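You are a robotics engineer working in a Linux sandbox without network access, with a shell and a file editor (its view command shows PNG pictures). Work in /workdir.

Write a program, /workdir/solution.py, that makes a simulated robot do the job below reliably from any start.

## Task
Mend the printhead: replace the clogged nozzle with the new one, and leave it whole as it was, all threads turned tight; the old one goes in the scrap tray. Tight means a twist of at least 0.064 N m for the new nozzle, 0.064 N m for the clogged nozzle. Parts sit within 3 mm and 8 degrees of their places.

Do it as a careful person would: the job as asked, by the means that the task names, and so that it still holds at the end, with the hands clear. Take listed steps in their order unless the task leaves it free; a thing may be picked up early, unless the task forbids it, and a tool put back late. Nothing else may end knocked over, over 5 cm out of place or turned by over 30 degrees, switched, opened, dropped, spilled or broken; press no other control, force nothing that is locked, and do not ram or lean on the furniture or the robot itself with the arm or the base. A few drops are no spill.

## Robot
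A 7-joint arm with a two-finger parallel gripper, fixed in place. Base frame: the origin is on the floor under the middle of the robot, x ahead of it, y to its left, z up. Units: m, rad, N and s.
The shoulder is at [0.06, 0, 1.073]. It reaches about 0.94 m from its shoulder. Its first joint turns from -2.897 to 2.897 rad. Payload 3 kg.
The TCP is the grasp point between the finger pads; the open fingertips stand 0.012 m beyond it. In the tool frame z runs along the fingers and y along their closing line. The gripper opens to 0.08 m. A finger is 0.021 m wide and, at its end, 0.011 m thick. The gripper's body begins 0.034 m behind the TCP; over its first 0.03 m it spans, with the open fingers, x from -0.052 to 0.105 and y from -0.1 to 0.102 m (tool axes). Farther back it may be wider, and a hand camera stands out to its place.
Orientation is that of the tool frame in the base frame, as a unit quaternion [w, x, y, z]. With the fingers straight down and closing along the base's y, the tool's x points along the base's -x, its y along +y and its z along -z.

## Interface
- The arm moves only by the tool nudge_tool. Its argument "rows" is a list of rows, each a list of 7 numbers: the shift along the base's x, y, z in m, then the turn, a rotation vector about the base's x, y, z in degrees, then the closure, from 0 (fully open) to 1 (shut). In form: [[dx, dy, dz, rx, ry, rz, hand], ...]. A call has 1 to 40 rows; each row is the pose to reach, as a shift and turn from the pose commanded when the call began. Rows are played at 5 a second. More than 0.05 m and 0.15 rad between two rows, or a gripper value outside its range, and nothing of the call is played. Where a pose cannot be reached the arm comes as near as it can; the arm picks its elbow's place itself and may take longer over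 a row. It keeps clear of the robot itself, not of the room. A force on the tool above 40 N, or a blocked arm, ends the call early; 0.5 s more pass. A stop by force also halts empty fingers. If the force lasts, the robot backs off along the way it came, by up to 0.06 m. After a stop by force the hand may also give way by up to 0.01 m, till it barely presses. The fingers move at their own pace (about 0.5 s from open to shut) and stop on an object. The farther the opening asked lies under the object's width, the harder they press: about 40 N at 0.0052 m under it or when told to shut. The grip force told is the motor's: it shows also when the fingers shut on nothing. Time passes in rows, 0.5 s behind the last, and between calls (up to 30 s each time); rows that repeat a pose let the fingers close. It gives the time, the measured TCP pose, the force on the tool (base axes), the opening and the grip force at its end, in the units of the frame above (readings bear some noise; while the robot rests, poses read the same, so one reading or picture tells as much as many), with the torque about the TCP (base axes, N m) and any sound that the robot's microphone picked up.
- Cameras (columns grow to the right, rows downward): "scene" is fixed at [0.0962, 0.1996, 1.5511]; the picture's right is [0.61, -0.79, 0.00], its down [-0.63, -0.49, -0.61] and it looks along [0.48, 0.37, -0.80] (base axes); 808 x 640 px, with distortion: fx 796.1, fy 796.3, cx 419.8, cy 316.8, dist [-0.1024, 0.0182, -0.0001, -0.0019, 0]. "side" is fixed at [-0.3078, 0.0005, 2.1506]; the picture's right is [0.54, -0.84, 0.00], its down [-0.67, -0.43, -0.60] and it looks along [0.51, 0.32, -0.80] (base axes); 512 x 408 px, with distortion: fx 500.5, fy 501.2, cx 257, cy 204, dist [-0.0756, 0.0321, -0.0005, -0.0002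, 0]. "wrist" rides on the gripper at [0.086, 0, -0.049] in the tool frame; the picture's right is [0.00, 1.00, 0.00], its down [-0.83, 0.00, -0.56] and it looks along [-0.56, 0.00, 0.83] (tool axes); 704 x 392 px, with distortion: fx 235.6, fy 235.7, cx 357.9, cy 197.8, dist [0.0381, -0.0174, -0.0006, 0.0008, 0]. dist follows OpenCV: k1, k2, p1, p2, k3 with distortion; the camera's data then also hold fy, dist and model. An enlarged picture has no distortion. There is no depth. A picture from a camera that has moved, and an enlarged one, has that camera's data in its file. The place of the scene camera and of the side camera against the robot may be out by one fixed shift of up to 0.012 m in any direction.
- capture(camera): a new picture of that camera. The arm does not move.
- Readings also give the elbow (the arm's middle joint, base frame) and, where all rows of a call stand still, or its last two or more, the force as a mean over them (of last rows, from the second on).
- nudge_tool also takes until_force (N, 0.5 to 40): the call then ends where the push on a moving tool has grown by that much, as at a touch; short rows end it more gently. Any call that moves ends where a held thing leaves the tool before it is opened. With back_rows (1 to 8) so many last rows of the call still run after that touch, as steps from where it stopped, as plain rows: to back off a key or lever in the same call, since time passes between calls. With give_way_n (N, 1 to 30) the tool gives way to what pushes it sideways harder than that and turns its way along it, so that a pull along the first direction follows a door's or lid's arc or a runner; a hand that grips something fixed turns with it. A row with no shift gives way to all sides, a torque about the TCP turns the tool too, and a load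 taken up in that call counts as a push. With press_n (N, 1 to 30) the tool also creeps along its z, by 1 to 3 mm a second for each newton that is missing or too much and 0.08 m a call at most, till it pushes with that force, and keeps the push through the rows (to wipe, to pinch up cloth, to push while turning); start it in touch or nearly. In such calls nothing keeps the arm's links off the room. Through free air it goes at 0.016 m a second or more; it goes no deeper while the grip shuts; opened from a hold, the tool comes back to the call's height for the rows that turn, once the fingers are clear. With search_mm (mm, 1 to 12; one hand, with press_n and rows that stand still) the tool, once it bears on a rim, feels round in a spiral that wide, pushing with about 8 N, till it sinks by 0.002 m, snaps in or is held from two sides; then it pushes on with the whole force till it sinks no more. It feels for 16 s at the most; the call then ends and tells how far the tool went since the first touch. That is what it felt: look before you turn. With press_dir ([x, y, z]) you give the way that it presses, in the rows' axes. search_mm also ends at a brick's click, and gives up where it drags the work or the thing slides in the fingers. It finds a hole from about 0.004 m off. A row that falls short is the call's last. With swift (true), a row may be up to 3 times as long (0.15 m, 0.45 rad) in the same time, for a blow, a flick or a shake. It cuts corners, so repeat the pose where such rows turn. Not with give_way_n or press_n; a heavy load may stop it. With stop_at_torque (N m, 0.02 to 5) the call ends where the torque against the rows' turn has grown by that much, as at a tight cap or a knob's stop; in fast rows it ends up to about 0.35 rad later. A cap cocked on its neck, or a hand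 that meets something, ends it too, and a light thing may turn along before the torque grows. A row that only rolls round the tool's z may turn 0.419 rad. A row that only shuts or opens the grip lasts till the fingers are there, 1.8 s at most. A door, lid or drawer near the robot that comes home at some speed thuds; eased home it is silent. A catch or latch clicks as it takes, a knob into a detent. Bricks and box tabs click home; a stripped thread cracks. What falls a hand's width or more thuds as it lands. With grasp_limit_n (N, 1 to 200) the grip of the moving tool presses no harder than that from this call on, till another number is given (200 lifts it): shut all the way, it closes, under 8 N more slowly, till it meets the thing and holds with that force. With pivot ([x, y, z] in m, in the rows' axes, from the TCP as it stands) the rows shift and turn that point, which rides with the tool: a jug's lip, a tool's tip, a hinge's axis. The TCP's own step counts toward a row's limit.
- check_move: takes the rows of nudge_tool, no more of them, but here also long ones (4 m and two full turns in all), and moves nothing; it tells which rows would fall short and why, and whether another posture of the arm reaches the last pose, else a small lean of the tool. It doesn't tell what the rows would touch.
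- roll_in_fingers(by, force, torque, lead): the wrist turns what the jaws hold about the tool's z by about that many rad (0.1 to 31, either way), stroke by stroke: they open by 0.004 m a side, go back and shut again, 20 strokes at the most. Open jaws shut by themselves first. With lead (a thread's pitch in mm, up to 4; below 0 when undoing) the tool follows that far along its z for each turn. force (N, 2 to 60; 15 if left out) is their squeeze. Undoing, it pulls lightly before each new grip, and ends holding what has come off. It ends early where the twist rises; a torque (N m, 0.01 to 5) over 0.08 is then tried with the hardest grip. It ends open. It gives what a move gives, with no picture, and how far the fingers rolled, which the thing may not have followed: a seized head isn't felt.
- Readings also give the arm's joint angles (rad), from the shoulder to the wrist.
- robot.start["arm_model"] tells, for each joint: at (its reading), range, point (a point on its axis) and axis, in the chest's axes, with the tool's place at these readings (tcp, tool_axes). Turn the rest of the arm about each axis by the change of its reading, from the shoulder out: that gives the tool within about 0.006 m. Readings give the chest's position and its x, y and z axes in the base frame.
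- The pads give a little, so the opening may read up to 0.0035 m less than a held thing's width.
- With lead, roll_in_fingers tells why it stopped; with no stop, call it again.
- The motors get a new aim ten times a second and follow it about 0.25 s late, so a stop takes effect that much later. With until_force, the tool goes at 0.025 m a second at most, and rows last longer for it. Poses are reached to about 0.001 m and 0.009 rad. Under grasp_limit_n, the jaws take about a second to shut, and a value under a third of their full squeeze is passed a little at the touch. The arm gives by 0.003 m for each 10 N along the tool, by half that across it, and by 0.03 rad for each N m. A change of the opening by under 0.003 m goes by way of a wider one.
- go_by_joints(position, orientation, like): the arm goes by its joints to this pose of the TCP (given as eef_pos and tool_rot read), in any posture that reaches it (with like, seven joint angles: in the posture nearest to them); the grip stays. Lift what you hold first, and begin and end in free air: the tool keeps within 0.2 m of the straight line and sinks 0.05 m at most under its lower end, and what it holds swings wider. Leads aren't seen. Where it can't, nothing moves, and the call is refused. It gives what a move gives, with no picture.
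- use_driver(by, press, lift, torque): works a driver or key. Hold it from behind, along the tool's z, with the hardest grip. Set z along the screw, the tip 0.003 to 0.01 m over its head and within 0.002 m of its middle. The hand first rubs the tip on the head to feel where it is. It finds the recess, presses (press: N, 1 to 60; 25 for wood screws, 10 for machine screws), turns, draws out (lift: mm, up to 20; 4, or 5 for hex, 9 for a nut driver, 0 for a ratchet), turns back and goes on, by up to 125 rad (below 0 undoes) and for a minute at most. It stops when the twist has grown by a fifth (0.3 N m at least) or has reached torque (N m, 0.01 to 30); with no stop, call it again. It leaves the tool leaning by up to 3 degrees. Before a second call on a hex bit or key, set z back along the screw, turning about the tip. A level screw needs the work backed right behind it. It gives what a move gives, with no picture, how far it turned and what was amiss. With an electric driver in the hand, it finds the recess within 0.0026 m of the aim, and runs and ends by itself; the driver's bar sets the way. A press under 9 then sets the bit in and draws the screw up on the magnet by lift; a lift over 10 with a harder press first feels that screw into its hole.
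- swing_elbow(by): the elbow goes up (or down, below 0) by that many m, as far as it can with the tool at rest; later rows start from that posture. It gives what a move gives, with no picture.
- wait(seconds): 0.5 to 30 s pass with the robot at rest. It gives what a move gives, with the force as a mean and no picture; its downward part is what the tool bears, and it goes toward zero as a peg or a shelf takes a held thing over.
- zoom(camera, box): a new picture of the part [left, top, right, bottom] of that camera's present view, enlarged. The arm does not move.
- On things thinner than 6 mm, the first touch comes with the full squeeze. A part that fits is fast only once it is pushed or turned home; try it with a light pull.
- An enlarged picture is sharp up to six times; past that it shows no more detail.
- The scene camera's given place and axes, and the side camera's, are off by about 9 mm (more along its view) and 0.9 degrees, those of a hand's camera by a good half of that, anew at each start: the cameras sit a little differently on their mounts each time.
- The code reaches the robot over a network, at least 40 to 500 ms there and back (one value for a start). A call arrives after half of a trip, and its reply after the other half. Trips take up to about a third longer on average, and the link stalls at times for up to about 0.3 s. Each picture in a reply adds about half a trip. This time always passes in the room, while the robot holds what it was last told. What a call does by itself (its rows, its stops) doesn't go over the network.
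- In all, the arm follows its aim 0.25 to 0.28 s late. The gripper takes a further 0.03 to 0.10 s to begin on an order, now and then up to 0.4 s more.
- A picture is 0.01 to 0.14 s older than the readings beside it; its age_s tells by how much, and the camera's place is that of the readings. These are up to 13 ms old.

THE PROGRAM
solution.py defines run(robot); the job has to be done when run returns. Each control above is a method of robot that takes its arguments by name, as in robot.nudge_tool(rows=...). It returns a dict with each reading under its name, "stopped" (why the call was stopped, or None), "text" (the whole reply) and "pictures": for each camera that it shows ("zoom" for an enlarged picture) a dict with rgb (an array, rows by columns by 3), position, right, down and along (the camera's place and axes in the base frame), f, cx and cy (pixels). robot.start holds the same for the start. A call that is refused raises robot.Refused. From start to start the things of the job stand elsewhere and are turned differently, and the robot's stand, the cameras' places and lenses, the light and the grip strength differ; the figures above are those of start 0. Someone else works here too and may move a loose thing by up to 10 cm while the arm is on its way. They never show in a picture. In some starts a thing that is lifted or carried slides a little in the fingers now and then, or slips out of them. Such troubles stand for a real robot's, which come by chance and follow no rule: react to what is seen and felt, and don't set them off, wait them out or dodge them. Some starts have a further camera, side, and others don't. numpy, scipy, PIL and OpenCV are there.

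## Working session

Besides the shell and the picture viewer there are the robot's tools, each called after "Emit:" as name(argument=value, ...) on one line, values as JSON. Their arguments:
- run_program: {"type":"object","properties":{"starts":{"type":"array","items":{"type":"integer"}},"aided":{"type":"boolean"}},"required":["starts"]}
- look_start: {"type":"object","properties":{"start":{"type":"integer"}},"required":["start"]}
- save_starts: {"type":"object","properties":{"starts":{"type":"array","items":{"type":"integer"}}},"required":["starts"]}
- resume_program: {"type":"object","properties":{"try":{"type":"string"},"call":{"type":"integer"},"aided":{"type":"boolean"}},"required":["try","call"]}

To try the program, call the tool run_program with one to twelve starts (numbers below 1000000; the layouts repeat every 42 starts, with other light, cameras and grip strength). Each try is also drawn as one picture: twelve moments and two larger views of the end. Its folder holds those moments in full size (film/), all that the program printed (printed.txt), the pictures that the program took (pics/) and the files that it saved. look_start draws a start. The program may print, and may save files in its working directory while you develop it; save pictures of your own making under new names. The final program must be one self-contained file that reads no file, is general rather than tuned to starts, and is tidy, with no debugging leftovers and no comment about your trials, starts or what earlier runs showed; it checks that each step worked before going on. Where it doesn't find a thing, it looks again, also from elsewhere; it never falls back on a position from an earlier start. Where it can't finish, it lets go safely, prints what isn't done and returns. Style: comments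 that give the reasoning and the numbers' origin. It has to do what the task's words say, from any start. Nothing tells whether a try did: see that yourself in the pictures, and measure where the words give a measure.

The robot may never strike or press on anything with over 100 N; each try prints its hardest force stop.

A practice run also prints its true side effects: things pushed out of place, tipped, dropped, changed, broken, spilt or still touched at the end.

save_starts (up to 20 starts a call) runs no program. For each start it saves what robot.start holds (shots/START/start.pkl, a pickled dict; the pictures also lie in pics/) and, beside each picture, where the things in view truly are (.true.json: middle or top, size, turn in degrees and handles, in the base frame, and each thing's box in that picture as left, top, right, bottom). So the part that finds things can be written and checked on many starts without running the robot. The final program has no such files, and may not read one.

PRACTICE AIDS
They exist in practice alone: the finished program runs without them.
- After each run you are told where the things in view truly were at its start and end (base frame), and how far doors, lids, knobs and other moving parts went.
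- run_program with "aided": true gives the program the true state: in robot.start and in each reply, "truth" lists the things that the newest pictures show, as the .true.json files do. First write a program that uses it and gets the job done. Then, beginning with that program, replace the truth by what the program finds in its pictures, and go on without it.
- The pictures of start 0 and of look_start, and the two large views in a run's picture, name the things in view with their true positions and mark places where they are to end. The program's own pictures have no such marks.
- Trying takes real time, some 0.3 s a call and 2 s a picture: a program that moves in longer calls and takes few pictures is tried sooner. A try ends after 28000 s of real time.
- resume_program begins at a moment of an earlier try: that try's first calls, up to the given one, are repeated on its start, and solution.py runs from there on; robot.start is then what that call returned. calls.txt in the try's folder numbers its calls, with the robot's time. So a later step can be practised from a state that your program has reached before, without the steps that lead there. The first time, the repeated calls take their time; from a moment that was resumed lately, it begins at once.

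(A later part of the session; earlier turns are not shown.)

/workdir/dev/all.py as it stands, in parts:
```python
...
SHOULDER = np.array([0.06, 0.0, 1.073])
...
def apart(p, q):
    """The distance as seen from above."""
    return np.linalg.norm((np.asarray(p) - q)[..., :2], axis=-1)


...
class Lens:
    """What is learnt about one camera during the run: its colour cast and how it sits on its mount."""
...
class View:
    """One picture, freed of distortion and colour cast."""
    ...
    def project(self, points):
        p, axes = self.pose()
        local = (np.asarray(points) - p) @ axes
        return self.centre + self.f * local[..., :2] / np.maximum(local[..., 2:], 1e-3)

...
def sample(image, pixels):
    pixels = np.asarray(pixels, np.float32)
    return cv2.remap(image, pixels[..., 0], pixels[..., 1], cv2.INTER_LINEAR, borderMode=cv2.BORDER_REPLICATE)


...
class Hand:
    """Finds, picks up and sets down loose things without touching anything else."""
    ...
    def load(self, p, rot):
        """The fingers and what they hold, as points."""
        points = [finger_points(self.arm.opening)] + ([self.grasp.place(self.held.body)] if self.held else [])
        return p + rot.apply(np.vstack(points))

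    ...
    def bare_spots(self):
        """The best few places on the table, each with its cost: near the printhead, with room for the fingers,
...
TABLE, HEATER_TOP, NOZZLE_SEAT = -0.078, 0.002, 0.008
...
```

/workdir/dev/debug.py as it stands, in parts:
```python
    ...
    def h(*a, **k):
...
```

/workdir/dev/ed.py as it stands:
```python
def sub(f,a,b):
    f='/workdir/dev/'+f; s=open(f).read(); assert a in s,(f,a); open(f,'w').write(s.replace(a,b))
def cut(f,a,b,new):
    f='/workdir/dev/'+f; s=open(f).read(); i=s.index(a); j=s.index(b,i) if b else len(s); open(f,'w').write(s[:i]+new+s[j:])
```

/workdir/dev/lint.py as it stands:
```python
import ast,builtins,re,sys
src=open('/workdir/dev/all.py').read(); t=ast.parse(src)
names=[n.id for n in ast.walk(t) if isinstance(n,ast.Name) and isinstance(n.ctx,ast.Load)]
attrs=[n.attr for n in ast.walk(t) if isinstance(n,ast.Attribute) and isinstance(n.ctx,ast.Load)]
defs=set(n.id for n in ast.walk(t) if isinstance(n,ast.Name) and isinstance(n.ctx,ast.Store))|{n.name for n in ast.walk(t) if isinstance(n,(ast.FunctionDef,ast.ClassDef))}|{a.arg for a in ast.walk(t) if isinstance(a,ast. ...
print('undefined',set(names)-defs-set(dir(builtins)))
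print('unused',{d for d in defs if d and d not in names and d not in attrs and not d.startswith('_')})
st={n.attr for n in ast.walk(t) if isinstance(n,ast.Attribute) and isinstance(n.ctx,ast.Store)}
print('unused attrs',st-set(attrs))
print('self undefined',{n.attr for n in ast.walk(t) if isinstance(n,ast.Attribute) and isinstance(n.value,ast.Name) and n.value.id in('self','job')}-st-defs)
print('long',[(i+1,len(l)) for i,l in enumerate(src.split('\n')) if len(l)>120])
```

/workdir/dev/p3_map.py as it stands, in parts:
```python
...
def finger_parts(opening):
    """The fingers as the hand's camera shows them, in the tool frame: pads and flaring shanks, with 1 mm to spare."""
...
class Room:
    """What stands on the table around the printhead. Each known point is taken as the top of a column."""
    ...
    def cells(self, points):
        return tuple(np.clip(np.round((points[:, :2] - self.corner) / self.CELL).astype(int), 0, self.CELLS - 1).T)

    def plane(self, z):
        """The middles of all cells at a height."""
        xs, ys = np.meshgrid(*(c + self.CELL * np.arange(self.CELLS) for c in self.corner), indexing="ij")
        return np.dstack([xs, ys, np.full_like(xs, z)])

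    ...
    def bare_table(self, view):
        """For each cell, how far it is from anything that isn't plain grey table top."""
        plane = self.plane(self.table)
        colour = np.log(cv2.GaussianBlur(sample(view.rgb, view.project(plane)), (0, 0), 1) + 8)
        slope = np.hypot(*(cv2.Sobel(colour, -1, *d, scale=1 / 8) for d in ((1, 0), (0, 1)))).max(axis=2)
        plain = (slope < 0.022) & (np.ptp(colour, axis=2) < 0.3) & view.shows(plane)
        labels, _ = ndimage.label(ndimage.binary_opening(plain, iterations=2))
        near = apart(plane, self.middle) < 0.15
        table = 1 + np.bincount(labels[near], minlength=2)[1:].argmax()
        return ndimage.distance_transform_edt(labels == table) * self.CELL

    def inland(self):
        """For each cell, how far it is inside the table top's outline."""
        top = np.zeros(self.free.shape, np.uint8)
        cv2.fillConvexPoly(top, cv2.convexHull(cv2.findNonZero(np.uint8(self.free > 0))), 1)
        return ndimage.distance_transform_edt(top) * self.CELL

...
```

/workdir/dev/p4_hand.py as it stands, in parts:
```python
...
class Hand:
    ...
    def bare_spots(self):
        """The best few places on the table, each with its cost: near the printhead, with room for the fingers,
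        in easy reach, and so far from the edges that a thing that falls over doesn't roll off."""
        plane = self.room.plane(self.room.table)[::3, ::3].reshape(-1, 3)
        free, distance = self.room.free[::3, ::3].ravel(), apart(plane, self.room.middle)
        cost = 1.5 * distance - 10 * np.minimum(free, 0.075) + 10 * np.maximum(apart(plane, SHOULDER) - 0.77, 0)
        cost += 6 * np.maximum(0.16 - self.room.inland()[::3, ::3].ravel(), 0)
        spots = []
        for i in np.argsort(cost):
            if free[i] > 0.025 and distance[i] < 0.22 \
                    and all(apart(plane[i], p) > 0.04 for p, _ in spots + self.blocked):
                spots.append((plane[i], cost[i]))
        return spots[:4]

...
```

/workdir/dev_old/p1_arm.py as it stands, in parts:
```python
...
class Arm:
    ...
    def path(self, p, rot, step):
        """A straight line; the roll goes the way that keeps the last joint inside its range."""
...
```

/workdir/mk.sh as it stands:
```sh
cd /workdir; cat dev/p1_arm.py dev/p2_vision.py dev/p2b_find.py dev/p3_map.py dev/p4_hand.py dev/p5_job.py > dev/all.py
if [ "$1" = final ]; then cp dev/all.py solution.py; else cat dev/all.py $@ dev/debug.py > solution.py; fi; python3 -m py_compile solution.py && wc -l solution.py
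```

View /workdir/c.png

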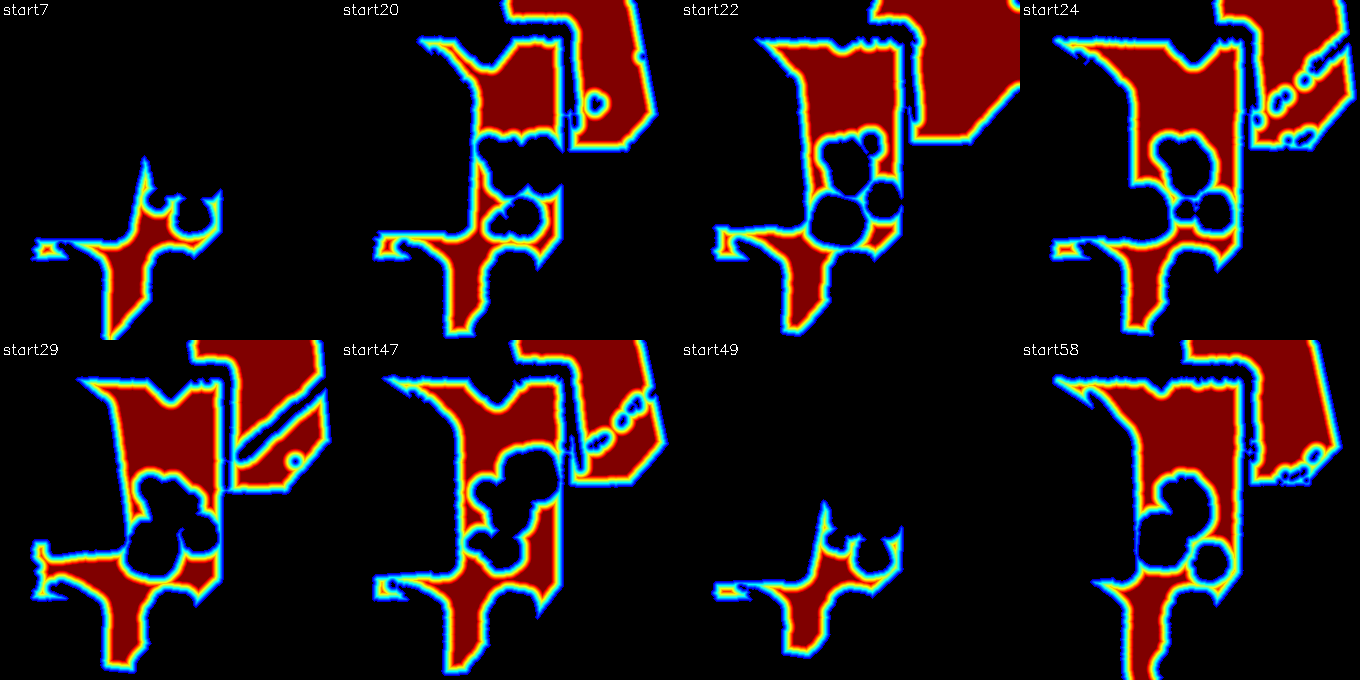

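```bash
cd /workdir; cat dev/ld.py; cat runs/034_start47/pics/003_wrist.json; head -12 runs/034_start47/calls.txt | cut -c1-200; cat dev/ed.py; ls runs | tr '\n' ' '
```

```text
exec(open('dev/p1_arm.py').read()+open('dev/p2_vision.py').read()+open('dev/p2b_find.py').read()+open('dev/p3_map.py').read())
import pickle,time,sys
np.set_printoptions(suppress=True,precision=2,linewidth=160)
M=np.array([[0,1,0],[-0.8265,0,-0.563],[-0.563,0,0.8265]]).T
off=np.array([0.0862,0,-0.0494])
def mk(d,lens,key='pic',margin=0.0015):
    v=View(d[key],lens,[d['p']+q@d['R'].T for q in finger_parts(d['open'],margin)])
    v.given_p=d['p']+v.given_rot.apply(M.T@off); return v
def load(s):
    L=pickle.load(open(f'runs/012_start{s}/log.pkl','rb'))
    T={t['name']:t for d in L for t in d['truth'] if 'centre' in t}
    c=np.array(T['heater cover']['centre'])
    lens=Lens(); View(L[0]['pic'],lens)
    V=[mk(d,lens,'zoom') for d in L if d['tag']=='cal']
    p,sh=fit(COVER,Pose(c),V,shifts_along(np.eye(3),0.02),0.012,lens)
    return L,lens,T,p

CAL=pickle.load(open('dev/cal.pkl','rb'))
def quick(s):
    L=pickle.load(open(f'runs/012_start{s}/log.pkl','rb'))
    T={t['name']:t for d in L for t in d['truth'] if 'centre' in t}
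    lens=Lens(); View(L[0]['pic'],lens); lens.shift=CAL[s][0]
    return L,lens,T,Pose(CAL[s][2])
{"position": [0.3373, 0.3613, 1.103], "right": [-0.7951, 0.6064, -0.0053], "down": [0.4979, 0.6578, 0.5652], "along": [0.3461, 0.4467, -0.8249], "f": 235.6, "cx": 357.9, "cy": 197.8, "fy": 235.7, "dist": [0.0381, -0.0174, -0.0006, 0.0008, 0], "model": "radial", "age_s": 0.038}1 2.6 s nudge_tool
2 3.8 s nudge_tool
3 4.0 s capture
4 5.5 s nudge_tool
5 5.6 s capture
6 7.4 s nudge_tool
7 7.5 s capture
8 9.2 s nudge_tool
9 9.3 s capture
10 19.8 s nudge_tool
11 19.9 s zoom
12 23.5 s nudge_tool
def sub(f,a,b):
    f='/workdir/dev/'+f; s=open(f).read(); assert a in s,(f,a); open(f,'w').write(s.replace(a,b))
def cut(f,a,b,new):
    f='/workdir/dev/'+f; s=open(f).read(); i=s.index(a); j=s.index(b,i) if b else len(s); open(f,'w').write(s[:i]+new+s[j:])
003_start0 004_start0 005_start0 006_start0 007_start0 008_start0 009_start0 010_start0 011_start0 012_start0 012_start10 012_start14 012_start15 012_start16 012_start17 012_start2 012_start23 012_start25 012_start3 012_start5 012_start6 013_start14 014_start0 015_start0 016_start0 016_start1 017_start0 017_start1 018_start1 018_start10 018_start2 018_start3 018_start5 018_start6 019_start14 019_start15 019_start16 019_start19 019_start25 020_start14 021_start14 021_start15 022_start11 022_start12 022_start4 022_start7 022_start8 022_start9 023_start13 023_start17 023_start18 023_start20 023_start21 023_start22 024_start23 024_start24 024_start26 024_start27 024_start28 024_start29 025_start29 026_start29 027_start12 027_start24 027_start7 027_start8 028_start7 029_start12 029_start7 029_start9 030_start2 030_start7 031_start5 031_start7 032_start5 033_start14 033_start23 033_start5 034_start47 034_start49 034_start52 034_start56 034_start57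 034_start58 034_start65 034_start67 035_start65 036_start65 
```

```bash
cd /workdir; python3 - <<'E'
exec(open('/workdir/dev/ed.py').read())
cut('p3_map.py','''        labels, _ = ndimage.label(ndimage.binary_opening(plain, iterations=2))''','''    def inland(self):''','''        # Narrow gaps are shut, since the floor may show through a faint stretch of the table's edge.
        labels, _ = ndimage.label(ndimage.distance_transform_edt(plain) * self.CELL > 0.015)
        near = np.bincount(labels[apart(plane, self.middle) < 0.15], minlength=labels.max() + 1) > 20
        return ndimage.distance_transform_edt(plain) * self.CELL * (near[labels] & (labels > 0))

''')
E
sh mk.sh
cat > /tmp/t.py <<'E'
import sys; sys.path.insert(0,'/workdir/dev')
from all import *
import glob, json, pickle, os
from PIL import Image
ims=[]
fs=sorted(glob.glob('/workdir/runs/034*/map021.npz')+glob.glob('/workdir/runs/02[234]*/map021.npz')+glob.glob('/workdir/runs/01[89]*/map021.npz'))[int(sys.argv[1]):][:24]
for f in fs:
    D=os.path.dirname(f)
    d=np.load(f); m=d['middle']; h=Hand.__new__(Hand); h.blocked=[]; h.room=Room(m,m[2]+TABLE)
    pf=sorted(glob.glob(D+'/pics/*_wrist.png'))[1]
    pic=json.load(open(pf[:-3]+'json')); pic['rgb']=np.array(Image.open(pf).convert('RGB'))
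    lens=Lens(); lens.shift=pickle.load(open(D+'/fit021.pkl','rb'))['shift']
    M=np.array([[0,1,0],[-0.8265,0,-0.563],[-0.563,0,0.8265]]).T
    R=np.column_stack([pic[k] for k in ('right','down','along')])@M.T
    p=np.array(pic['position'])-R@np.array([0.0862,0,-0.0494])
    v=View(pic,lens,[p+q@R.T for q in finger_parts(0.08)])
    h.room.free=free=h.room.bare_table(v)
    sp=h.bare_spots(); inl=h.room.inland()
    im=cv2.applyColorMap(np.uint8(np.clip(free/0.12,0,1)*255),cv2.COLORMAP_JET)
    top=np.uint8(sample(v.rgb,v.project(h.room.plane(h.room.table))).clip(0,255))[...,::-1]
    im[free==0]=top[free==0]; im[inl==0]//=2; im=im[::-1,::-1].copy()
    for k,p in enumerate([m]+[s[0] for s in sp]): cv2.circle(im,(int(170-(p[1]-m[1])/0.003),int(170-(p[0]-m[0])/0.003)),6 if k<2 else 2,(255,255,255) if k==0 else (255,0,255),2)
    im=im[60:280,60:280].copy(); cv2.putText(im,f.split('/')[3][4:],(2,14),0,0.5,(255,255,255),1); ims.append(im)
ims+=[ims[0]*0]*(-len(ims)%6)
cv2.imwrite('/workdir/c.png',np.vstack([np.hstack(ims[i:i+6]) for i in range(0,len(ims),6)]))
E
python3 /tmp/t.py 11
```

```text
1654 solution.py
```

View /workdir/c.png

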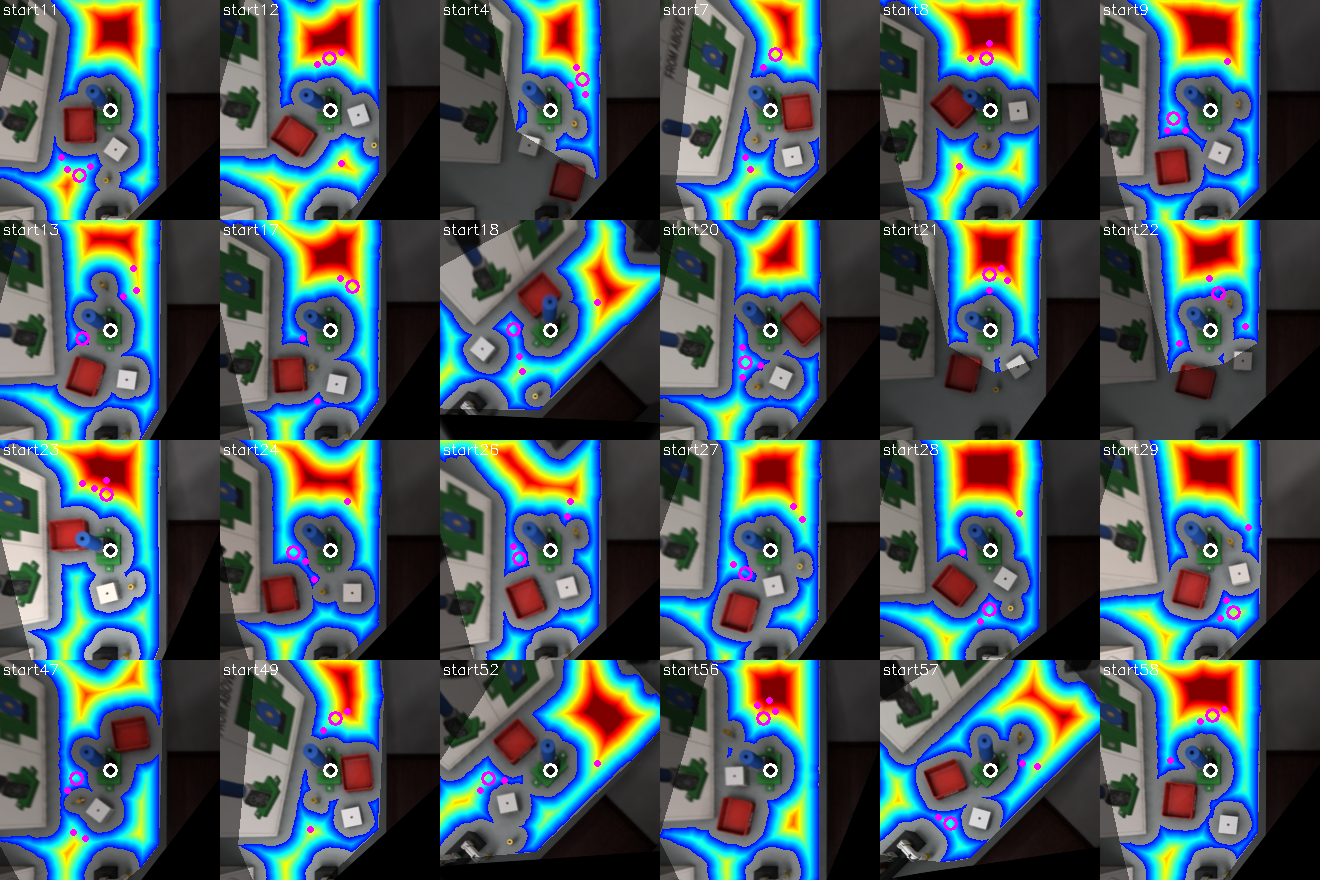

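```bash
cd /workdir; python3 - <<'E'
exec(open('/workdir/dev/ed.py').read())
cut('p3_map.py','''        # Narrow gaps are shut, since''','''    def inland(self):''','''        free = ndimage.distance_transform_edt(plain) * self.CELL
        # Narrow gaps are shut, since a faint stretch of the table's edge would join the floor to it.
        labels, count = ndimage.label(free > 0.015)
        near = np.bincount(labels[apart(plane, self.middle) < 0.17], minlength=count + 1) > 20
        return free * (near[labels] & (labels > 0))

''')
sub('p4_hand.py','''        cost = 1.5 * distance - 10 * np.minimum(free, 0.075) + 10 * np.maximum(apart(plane, SHOULDER) - 0.77, 0)
        cost += 6 * np.maximum(0.16 - self.room.inland()[::3, ::3].ravel(), 0)''','''        cost = 1.5 * distance - 15 * np.minimum(free, 0.07) + 10 * np.maximum(apart(plane, SHOULDER) - 0.78, 0)
        cost += 6 * np.maximum(0.13 - self.room.inland()[::3, ::3].ravel(), 0)''')
sub('p4_hand.py','return spots[:4]','return spots[:6]')
E
sh mk.sh; python3 /tmp/t.py 11
```

```text
1655 solution.py
```

View /workdir/c.png

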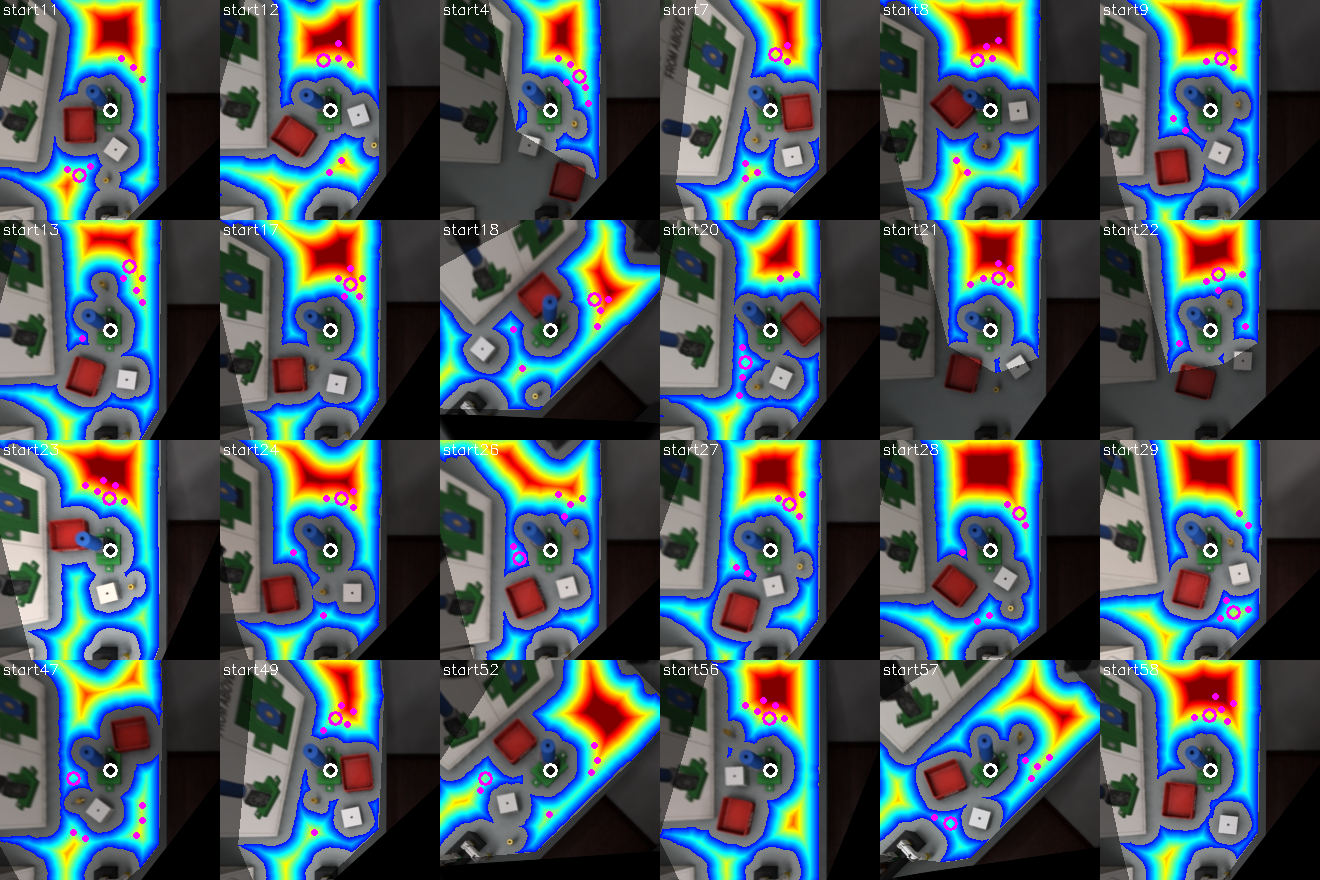

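```bash
cd /workdir; python3 - <<'E'
exec(open('/workdir/dev/ed.py').read())
sub('p3_map.py','''        top = np.zeros(self.free.shape, np.uint8)
        cv2.fillConvexPoly(top, cv2.convexHull(cv2.findNonZero(np.uint8(self.free > 0))), 1)
''','''        top = np.uint8(self.free > 0)
        top[self.cells(self.middle[None])] = 1  # the printhead stands on it too
        cv2.fillConvexPoly(top, cv2.convexHull(cv2.findNonZero(top)), 1)
''')
E
sh mk.sh; python3 dev/lint.py; python3 /tmp/t.py 0
```

```text
1656 solution.py
undefined set()
unused {'run'}
unused attrs set()
self undefined set()
long []
```

Emit:
run_program(starts=[65,68,62,89,94,71], aided=true)

```text
start 65: the program ran to its end; ended at 478 s after 181 calls; force stops 0; side effects: none; picture: runs/037_start65/film.png
truly, at the start (base frame, m): new nozzle middle [0.17, 0.429, 0.76], turned 51.0 degrees; heater cover middle [0.28, 0.506, 0.818], turned 0.0 degrees; clogged nozzle middle [0.28, 0.506, 0.821], turned 0.0 degrees; scrap tray top [0.318, 0.614, 0.744], turned -85.0 degrees; ring finger tip middle [-0.086, 0.498, 0.852], turned to 0.0 degrees (shut 0.0, open 95.0); index finger tip middle [-0.159, 0.498, 0.85], turned to 0.0 degrees (shut 0.0, open 95.0); ring finger link middle [-0.082, 0.498, 0.814], turned to 0.0 degrees (shut 0.0, open 95.0); thumb tip middle [-0.125, 0.498, 0.82], turned to 0.0 degrees (shut 0.0, open 95.0); long finger link middle [-0.033, 0.474, 0.795], turned to 85.0 degrees (shut 0.0, open 95.0); printed long finger middle [-0.033, 0.497, 0.78], turned 0.0 degrees; printed ring finger middle [-0.079, 0.498, 0.78], turned 0.0 degrees; index finger link middle [-0.167, 0.498, 0.814], turned to 0.0 degrees (shut 0.0, open 95.0); long finger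 tip middle [-0.031, 0.449, 0.777], turned to 85.0 degrees (shut 0.0, open 95.0); printed thumb middle [-0.125, 0.498, 0.78], turned 0.0 degrees; printed index finger middle [-0.171, 0.498, 0.78], turned 0.0 degrees; finger holder middle [-0.125, 0.506, 0.758], turned 0.0 degrees
truly, at the end (base frame, m): new nozzle middle [0.28, 0.506, 0.821], turned 20.0 degrees; heater cover middle [0.28, 0.506, 0.818], turned -1.0 degrees; clogged nozzle middle [0.319, 0.622, 0.752], turned -160.0 degrees; scrap tray top [0.319, 0.614, 0.744], turned -85.0 degrees; nozzle block middle [0.152, 0.497, 0.753], turned 15.0 degrees; long finger link middle [-0.033, 0.474, 0.795], turned to 85.0 degrees (shut 0.0, open 95.0); long finger tip middle [-0.031, 0.449, 0.777], turned to 85.0 degrees (shut 0.0, open 95.0); ring finger tip middle [-0.086, 0.498, 0.852], turned to 0.0 degrees (shut 0.0, open 95.0); printed long finger middle [-0.033, 0.497, 0.78], turned 0.0 degrees; ring finger link middle [-0.082, 0.498, 0.814], turned to 0.0 degrees (shut 0.0, open 95.0); scrap tray middle [0.319, 0.614, 0.751], turned -85.0 degrees; printed ring finger middle [-0.079, 0.498, 0.78], turned 0.0 degrees; thumb tip middle [-0.125, 0.498, 0.82], turned to 0.0 degrees (shut 0.0, open 95.0); index finger tip middle [-0.159, 0.498, 0.85], turned to 0.0 degrees (shut 0.0, open 95.0)
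truly, parts that move: ring finger tip turns from 0 (shut) to 95 (open) degrees: 0 at the start, 0 to 0 on the way, 0 at the end; index finger tip turns from 0 (shut) to 95 (open) degrees: 0 at the start, 0 to 0 on the way, 0 at the end; ring finger link turns from 0 (shut) to 95 (open) degrees: 0 at the start, 0 to 0 on the way, 0 at the end; thumb tip turns from 0 (shut) to 95 (open) degrees: 0 at the start, 0 to 0 on the way, 0 at the end; long finger link turns from 0 (shut) to 95 (open) degrees: 85 at the start, 85 to 85 on the way, 85 at the end; index finger link turns from 0 (shut) to 95 (open) degrees: 0 at the start, 0 to 0 on the way, 0 at the end; long finger tip turns from 0 (shut) to 95 (open) degrees: 85 at the start, 85 to 85 on the way, 85 at the end
The printhead is mended.

start 68: the program ran to its end; ended at 503 s after 184 calls; force stops 0; side effects: none; picture: runs/037_start68/film.png
truly, at the start (base frame, m): new nozzle middle [0.617, 0.421, 0.76], turned -66.0 degrees; heater cover middle [0.58, 0.506, 0.818], turned 0.0 degrees; clogged nozzle middle [0.58, 0.506, 0.821], turned 0.0 degrees; scrap tray top [0.432, 0.568, 0.744], turned 22.0 degrees; index finger tip middle [0.141, 0.498, 0.85], turned to 0.0 degrees (shut 0.0, open 95.0); index finger link middle [0.133, 0.498, 0.814], turned to 0.0 degrees (shut 0.0, open 95.0); ring finger tip middle [0.214, 0.498, 0.852], turned to 0.0 degrees (shut 0.0, open 95.0); little finger link middle [0.083, 0.48, 0.795], turned to 85.0 degrees (shut 0.0, open 95.0); thumb tip middle [0.175, 0.498, 0.82], turned to 0.0 degrees (shut 0.0, open 95.0); little finger tip middle [0.085, 0.461, 0.782], turned to 85.0 degrees (shut 0.0, open 95.0); printed little finger middle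 [0.083, 0.497, 0.78], turned 0.0 degrees; printed index finger middle [0.129, 0.498, 0.78], turned 0.0 degrees; ring finger link middle [0.219, 0.498, 0.814], turned to 0.0 degrees (shut 0.0, open 95.0); printed robot hand middle [-0.079, 0.536, 0.818], turned 0.0 degrees; printed thumb middle [0.175, 0.498, 0.78], turned 0.0 degrees; printed ring finger middle [0.221, 0.498, 0.78], turned 0.0 degrees
truly, at the end (base frame, m): new nozzle middle [0.58, 0.506, 0.821], turned -111.0 degrees; heater cover middle [0.58, 0.506, 0.818], turned 0.0 degrees; clogged nozzle middle [0.423, 0.572, 0.752], turned 81.0 degrees; scrap tray top [0.432, 0.568, 0.744], turned 22.0 degrees; nozzle block middle [0.463, 0.446, 0.753], turned 15.0 degrees; long finger link middle [0.267, 0.474, 0.795], turned to 85.0 degrees (shut 0.0, open 95.0); ring finger tip middle [0.214, 0.498, 0.852], turned to 0.0 degrees (shut 0.0, open 95.0); long finger tip middle [0.269, 0.449, 0.777], turned to 85.0 degrees (shut 0.0, open 95.0); printed long finger middle [0.267, 0.497, 0.78], turned 0.0 degrees; scrap tray middle [0.432, 0.568, 0.751], turned 22.0 degrees; ring finger link middle [0.219, 0.498, 0.814], turned to 0.0 degrees (shut 0.0, open 95.0); printed ring finger middle [0.221, 0.498, 0.78], turned 0.0 degrees; thumb tip middle [0.175, 0.498, 0.82], turned to 0.0 degrees (shut 0.0, open 95.0); printed thumb middle [0.175, 0.498, 0.78], turned 0.0 degrees; finger holder middle [0.175, 0.506, 0.758], turned 0.0 degrees; printed index finger middle [0.129, 0.498, 0.78], turned 0.0 degrees
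truly, parts that move: index finger tip turns from 0 (shut) to 95 (open) degrees: 0 at the start, 0 to 0 on the way, 0 at the end; index finger link turns from 0 (shut) to 95 (open) degrees: 0 at the start, 0 to 0 on the way, 0 at the end; ring finger tip turns from 0 (shut) to 95 (open) degrees: 0 at the start, 0 to 0 on the way, 0 at the end; little finger link turns from 0 (shut) to 95 (open) degrees: 85 at the start, 85 to 85 on the way, 85 at the end; thumb tip turns from 0 (shut) to 95 (open) degrees: 0 at the start, 0 to 0 on the way, 0 at the end; little finger tip turns from 0 (shut) to 95 (open) degrees: 85 at the start, 85 to 85 on the way, 85 at the end; ring finger link turns from 0 (shut) to 95 (open) degrees: 0 at the start, 0 to 0 on the way, 0 at the end; long finger link turns from 0 (shut) to 95 (open) degrees: 85 at the start, 85 to 85 on the way, 85 at the end
The printhead is mended.

start 62: the program ran to its end; ended at 507 s after 192 calls; force stops 0; side effects: none; picture: runs/037_start62/film.png
truly, at the start (base frame, m): new nozzle middle [0.357, 0.579, 0.76], turned -25.0 degrees; heater cover middle [0.53, 0.556, 0.818], turned 0.0 degrees; scrap tray top [0.538, 0.455, 0.744], turned -139.0 degrees
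truly, at the end (base frame, m): new nozzle middle [0.53, 0.556, 0.821], turned -129.0 degrees; heater cover middle [0.53, 0.556, 0.818], turned -1.0 degrees; clogged nozzle middle [0.526, 0.467, 0.752], turned 42.0 degrees; scrap tray top [0.537, 0.456, 0.744], turned -139.0 degrees; nozzle block middle [0.382, 0.513, 0.753], turned -25.0 degrees; scrap tray middle [0.537, 0.456, 0.751], turned -139.0 degrees; long finger link middle [0.217, 0.524, 0.795], turned to 85.0 degrees (shut 0.0, open 95.0); long finger tip middle [0.219, 0.499, 0.777], turned to 85.0 degrees (shut 0.0, open 95.0); ring finger tip middle [0.164, 0.548, 0.852], turned to 0.0 degrees (shut 0.0, open 95.0); printed long finger middle [0.217, 0.547, 0.78], turned 0.0 degrees; ring finger link middle [0.169, 0.548, 0.814], turned to 0.0 degrees (shut 0.0, open 95.0); printed ring finger middle [0.171, 0.548, 0.78], turned 0.0 degrees; thumb tip middle [0.125, 0.548, 0.82], turned to 0.0 degrees (shut 0.0, open 95.0); index finger tip middle [0.091, 0.548, 0.85], turned to 0.0 degrees (shut 0.0, open 95.0); printed thumb middle [0.125, 0.548, 0.78], turned 0.0 degrees; index finger link middle [0.083, 0.548, 0.814], turned to 0.0 degrees (shut 0.0, open 95.0)
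truly, parts that move: long finger link turns from 0 (shut) to 95 (open) degrees: 85 at the start, 85 to 85 on the way, 85 at the end; ring finger tip turns from 0 (shut) to 95 (open) degrees: 0 at the start, 0 to 0 on the way, 0 at the end; long finger tip turns from 0 (shut) to 95 (open) degrees: 85 at the start, 85 to 85 on the way, 85 at the end; ring finger link turns from 0 (shut) to 95 (open) degrees: 0 at the start, 0 to 0 on the way, 0 at the end; thumb tip turns from 0 (shut) to 95 (open) degrees: 0 at the start, 0 to 0 on the way, 0 at the end; index finger tip turns from 0 (shut) to 95 (open) degrees: 0 at the start, 0 to 0 on the way, 0 at the end; index finger link turns from 0 (shut) to 95 (open) degrees: 0 at the start, 0 to 0 on the way, 0 at the end
The printhead is mended.

start 89: the program ran to its end; ended at 1076 s after 454 calls; force stops 0; side effects: none; picture: runs/037_start89/film.png
truly, at the start (base frame, m): new nozzle middle [0.383, 0.646, 0.748], turned -163.0 degrees; heater cover middle [0.48, 0.556, 0.818], turned 0.0 degrees; clogged nozzle middle [0.48, 0.556, 0.821], turned 0.0 degrees; scrap tray top [0.576, 0.489, 0.744], turned 99.0 degrees; scrap tray middle [0.576, 0.489, 0.751], turned 99.0 degrees
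truly, at the end (base frame, m): new nozzle middle [0.48, 0.556, 0.821], turned -161.0 degrees; heater cover middle [0.48, 0.556, 0.818], turned 14.0 degrees; clogged nozzle middle [0.578, 0.483, 0.752], turned 87.0 degrees; scrap tray top [0.576, 0.489, 0.744], turned 99.0 degrees; nozzle block middle [0.353, 0.573, 0.753], turned -39.0 degrees; long finger link middle [0.167, 0.524, 0.795], turned to 85.0 degrees (shut 0.0, open 95.0); long finger tip middle [0.169, 0.499, 0.777], turned to 85.0 degrees (shut 0.0, open 95.0); ring finger tip middle [0.114, 0.548, 0.852], turned to 0.0 degrees (shut 0.0, open 95.0); printed long finger middle [0.167, 0.547, 0.78], turned 0.0 degrees; scrap tray middle [0.576, 0.489, 0.751], turned 99.0 degrees; ring finger link middle [0.119, 0.548, 0.814], turned to 0.0 degrees (shut 0.0, open 95.0); printed ring finger middle [0.121, 0.548, 0.78], turned 0.0 degrees; thumb tip middle [0.075, 0.548, 0.82], turned to 0.0 degrees (shut 0.0, open 95.0); index finger tip middle [0.041, 0.548, 0.85], turned to 0.0 degrees (shut 0.0, open 95.0); printed thumb middle [0.075, 0.548, 0.78], turned 0.0 degrees; index finger link middle [0.033, 0.548, 0.814], turned to 0.0 degrees (shut 0.0, open 95.0)
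truly, parts that move: index finger tip turns from 0 (shut) to 95 (open) degrees: 0 at the start, 0 to 0 on the way, 0 at the end; ring finger tip turns from 0 (shut) to 95 (open) degrees: 0 at the start, 0 to 0 on the way, 0 at the end; long finger link turns from 0 (shut) to 95 (open) degrees: 85 at the start, 85 to 85 on the way, 85 at the end; long finger tip turns from 0 (shut) to 95 (open) degrees: 85 at the start, 85 to 85 on the way, 85 at the end; ring finger link turns from 0 (shut) to 95 (open) degrees: 0 at the start, 0 to 0 on the way, 0 at the end; thumb tip turns from 0 (shut) to 95 (open) degrees: 0 at the start, 0 to 0 on the way, 0 at the end; index finger link turns from 0 (shut) to 95 (open) degrees: 0 at the start, 0 to 0 on the way, 0 at the end; little finger tip turns from 0 (shut) to 95 (open) degrees: 85 at the start, 85 to 85 on the way, 85 at the end
Trying again: the arm was stopped: row 10 (row 10: joint 1 at its end (1 is at the shoulder); short by 0.003 m and 0.052 rad).
Trying again: the new nozzle is not in the fingers.
Trying again: the hand met something on its way down.
Trying again: the cover is not in the fingers.
The printhead is mended.

start 94: the program ran to its end; ended at 514 s after 181 calls; force stops 0; side effects: none; picture: runs/037_start94/film.png
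truly, at the start (base frame, m): new nozzle middle [0.585, 0.163, 0.76], turned -70.0 degrees; heater cover middle [0.803, 0.054, 0.818], turned -45.0 degrees; clogged nozzle middle [0.803, 0.054, 0.821], turned -45.0 degrees; scrap tray top [0.876, 0.152, 0.744], turned -48.0 degrees; ring finger tip middle [0.539, 0.307, 0.852], turned to 0.0 degrees (shut 0.0, open 95.0); long finger tip middle [0.543, 0.234, 0.777], turned to 85.0 degrees (shut 0.0, open 95.0); long finger link middle [0.559, 0.253, 0.795], turned to 85.0 degrees (shut 0.0, open 95.0); ring finger link middle [0.542, 0.304, 0.814], turned to 0.0 degrees (shut 0.0, open 95.0); printed long finger middle [0.576, 0.269, 0.78], turned -45.0 degrees; index finger tip middle [0.487, 0.359, 0.85], turned to 0.0 degrees (shut 0.0, open 95.0); thumb tip middle [0.511, 0.334, 0.82], turned to 0.0 degrees (shut 0.0, open 95.0); printed ring finger middle [0.544, 0.302, 0.78], turned -45.0 degrees; printed thumb middle [0.511, 0.334, 0.78], turned -45.0 degrees; index finger link middle [0.482, 0.364, 0.814], turned to 0.0 degrees (shut 0.0, open 95.0); nozzle block middle [0.694, 0.172, 0.753], turned -78.0 degrees; printed index finger middle [0.479, 0.367, 0.78], turned -45.0 degrees
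truly, at the end (base frame, m): new nozzle middle [0.803, 0.054, 0.821], turned 170.0 degrees; heater cover middle [0.803, 0.054, 0.818], turned -45.0 degrees; clogged nozzle middle [0.866, 0.151, 0.752], turned 102.0 degrees; scrap tray top [0.877, 0.153, 0.744], turned -48.0 degrees; nozzle block middle [0.694, 0.172, 0.753], turned -78.0 degrees; long finger link middle [0.559, 0.253, 0.795], turned to 85.0 degrees (shut 0.0, open 95.0); ring finger tip middle [0.539, 0.307, 0.852], turned to 0.0 degrees (shut 0.0, open 95.0); long finger tip middle [0.543, 0.234, 0.777], turned to 85.0 degrees (shut 0.0, open 95.0); printed long finger middle [0.576, 0.269, 0.78], turned -45.0 degrees; ring finger link middle [0.542, 0.304, 0.814], turned to 0.0 degrees (shut 0.0, open 95.0); printed ring finger middle [0.544, 0.302, 0.78], turned -45.0 degrees; thumb tip middle [0.511, 0.334, 0.82], turned to 0.0 degrees (shut 0.0, open 95.0); scrap tray middle [0.877, 0.153, 0.751], turned -48.0 degrees; index finger tip middle [0.487, 0.359, 0.85], turned to 0.0 degrees (shut 0.0, open 95.0); printed thumb middle [0.511, 0.334, 0.78], turned -45.0 degrees; index finger link middle [0.482, 0.364, 0.814], turned to 0.0 degrees (shut 0.0, open 95.0)
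truly, parts that move: ring finger tip turns from 0 (shut) to 95 (open) degrees: 0 at the start, 0 to 0 on the way, 0 at the end; long finger tip turns from 0 (shut) to 95 (open) degrees: 85 at the start, 85 to 85 on the way, 85 at the end; long finger link turns from 0 (shut) to 95 (open) degrees: 85 at the start, 85 to 85 on the way, 85 at the end; ring finger link turns from 0 (shut) to 95 (open) degrees: 0 at the start, 0 to 0 on the way, 0 at the end; index finger tip turns from 0 (shut) to 95 (open) degrees: 0 at the start, 0 to 0 on the way, 0 at the end; thumb tip turns from 0 (shut) to 95 (open) degrees: 0 at the start, 0 to 0 on the way, 0 at the end; index finger link turns from 0 (shut) to 95 (open) degrees: 0 at the start, 0 to 0 on the way, 0 at the end
The printhead is mended.

start 71: the program ran to its end; ended at 476 s after 183 calls; force stops 0; side effects: none; picture: runs/037_start71/film.png
truly, at the start (base frame, m): new nozzle middle [0.638, 0.487, 0.76], turned -19.0 degrees; heater cover middle [0.63, 0.556, 0.818], turned 0.0 degrees; clogged nozzle middle [0.63, 0.556, 0.821], turned 0.0 degrees; scrap tray top [0.507, 0.603, 0.744], turned -14.0 degrees; nozzle block middle [0.551, 0.463, 0.753], turned 13.0 degrees; ring finger tip middle [0.264, 0.548, 0.852], turned to 0.0 degrees (shut 0.0, open 95.0); long finger tip middle [0.319, 0.499, 0.777], turned to 85.0 degrees (shut 0.0, open 95.0); long finger link middle [0.317, 0.524, 0.795], turned to 85.0 degrees (shut 0.0, open 95.0)
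truly, at the end (base frame, m): new nozzle middle [0.63, 0.556, 0.821], turned -91.0 degrees; heater cover middle [0.63, 0.556, 0.818], turned 0.0 degrees; clogged nozzle middle [0.498, 0.597, 0.752], turned -45.0 degrees; scrap tray top [0.507, 0.604, 0.744], turned -14.0 degrees; nozzle block middle [0.551, 0.463, 0.753], turned 13.0 degrees; long finger link middle [0.317, 0.524, 0.795], turned to 85.0 degrees (shut 0.0, open 95.0); ring finger tip middle [0.264, 0.548, 0.852], turned to 0.0 degrees (shut 0.0, open 95.0); long finger tip middle [0.319, 0.499, 0.777], turned to 85.0 degrees (shut 0.0, open 95.0); scrap tray middle [0.507, 0.604, 0.751], turned -14.0 degrees; printed long finger middle [0.317, 0.547, 0.78], turned 0.0 degrees; ring finger link middle [0.269, 0.548, 0.814], turned to 0.0 degrees (shut 0.0, open 95.0); printed ring finger middle [0.271, 0.548, 0.78], turned 0.0 degrees; thumb tip middle [0.225, 0.548, 0.82], turned to 0.0 degrees (shut 0.0, open 95.0); index finger tip middle [0.191, 0.548, 0.85], turned to 0.0 degrees (shut 0.0, open 95.0); printed thumb middle [0.225, 0.548, 0.78], turned 0.0 degrees; index finger link middle [0.183, 0.548, 0.814], turned to 0.0 degrees (shut 0.0, open 95.0)
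truly, parts that move: ring finger tip turns from 0 (shut) to 95 (open) degrees: 0 at the start, 0 to 0 on the way, 0 at the end; long finger tip turns from 0 (shut) to 95 (open) degrees: 85 at the start, 85 to 85 on the way, 85 at the end; long finger link turns from 0 (shut) to 95 (open) degrees: 85 at the start, 85 to 85 on the way, 85 at the end; ring finger link turns from 0 (shut) to 95 (open) degrees: 0 at the start, 0 to 0 on the way, 0 at the end; thumb tip turns from 0 (shut) to 95 (open) degrees: 0 at the start, 0 to 0 on the way, 0 at the end; index finger tip turns from 0 (shut) to 95 (open) degrees: 0 at the start, 0 to 0 on the way, 0 at the end; index finger link turns from 0 (shut) to 95 (open) degrees: 0 at the start, 0 to 0 on the way, 0 at the end; little finger tip turns from 0 (shut) to 95 (open) degrees: 85 at the start, 85 to 85 on the way, 85 at the end
The printhead is mended.
```

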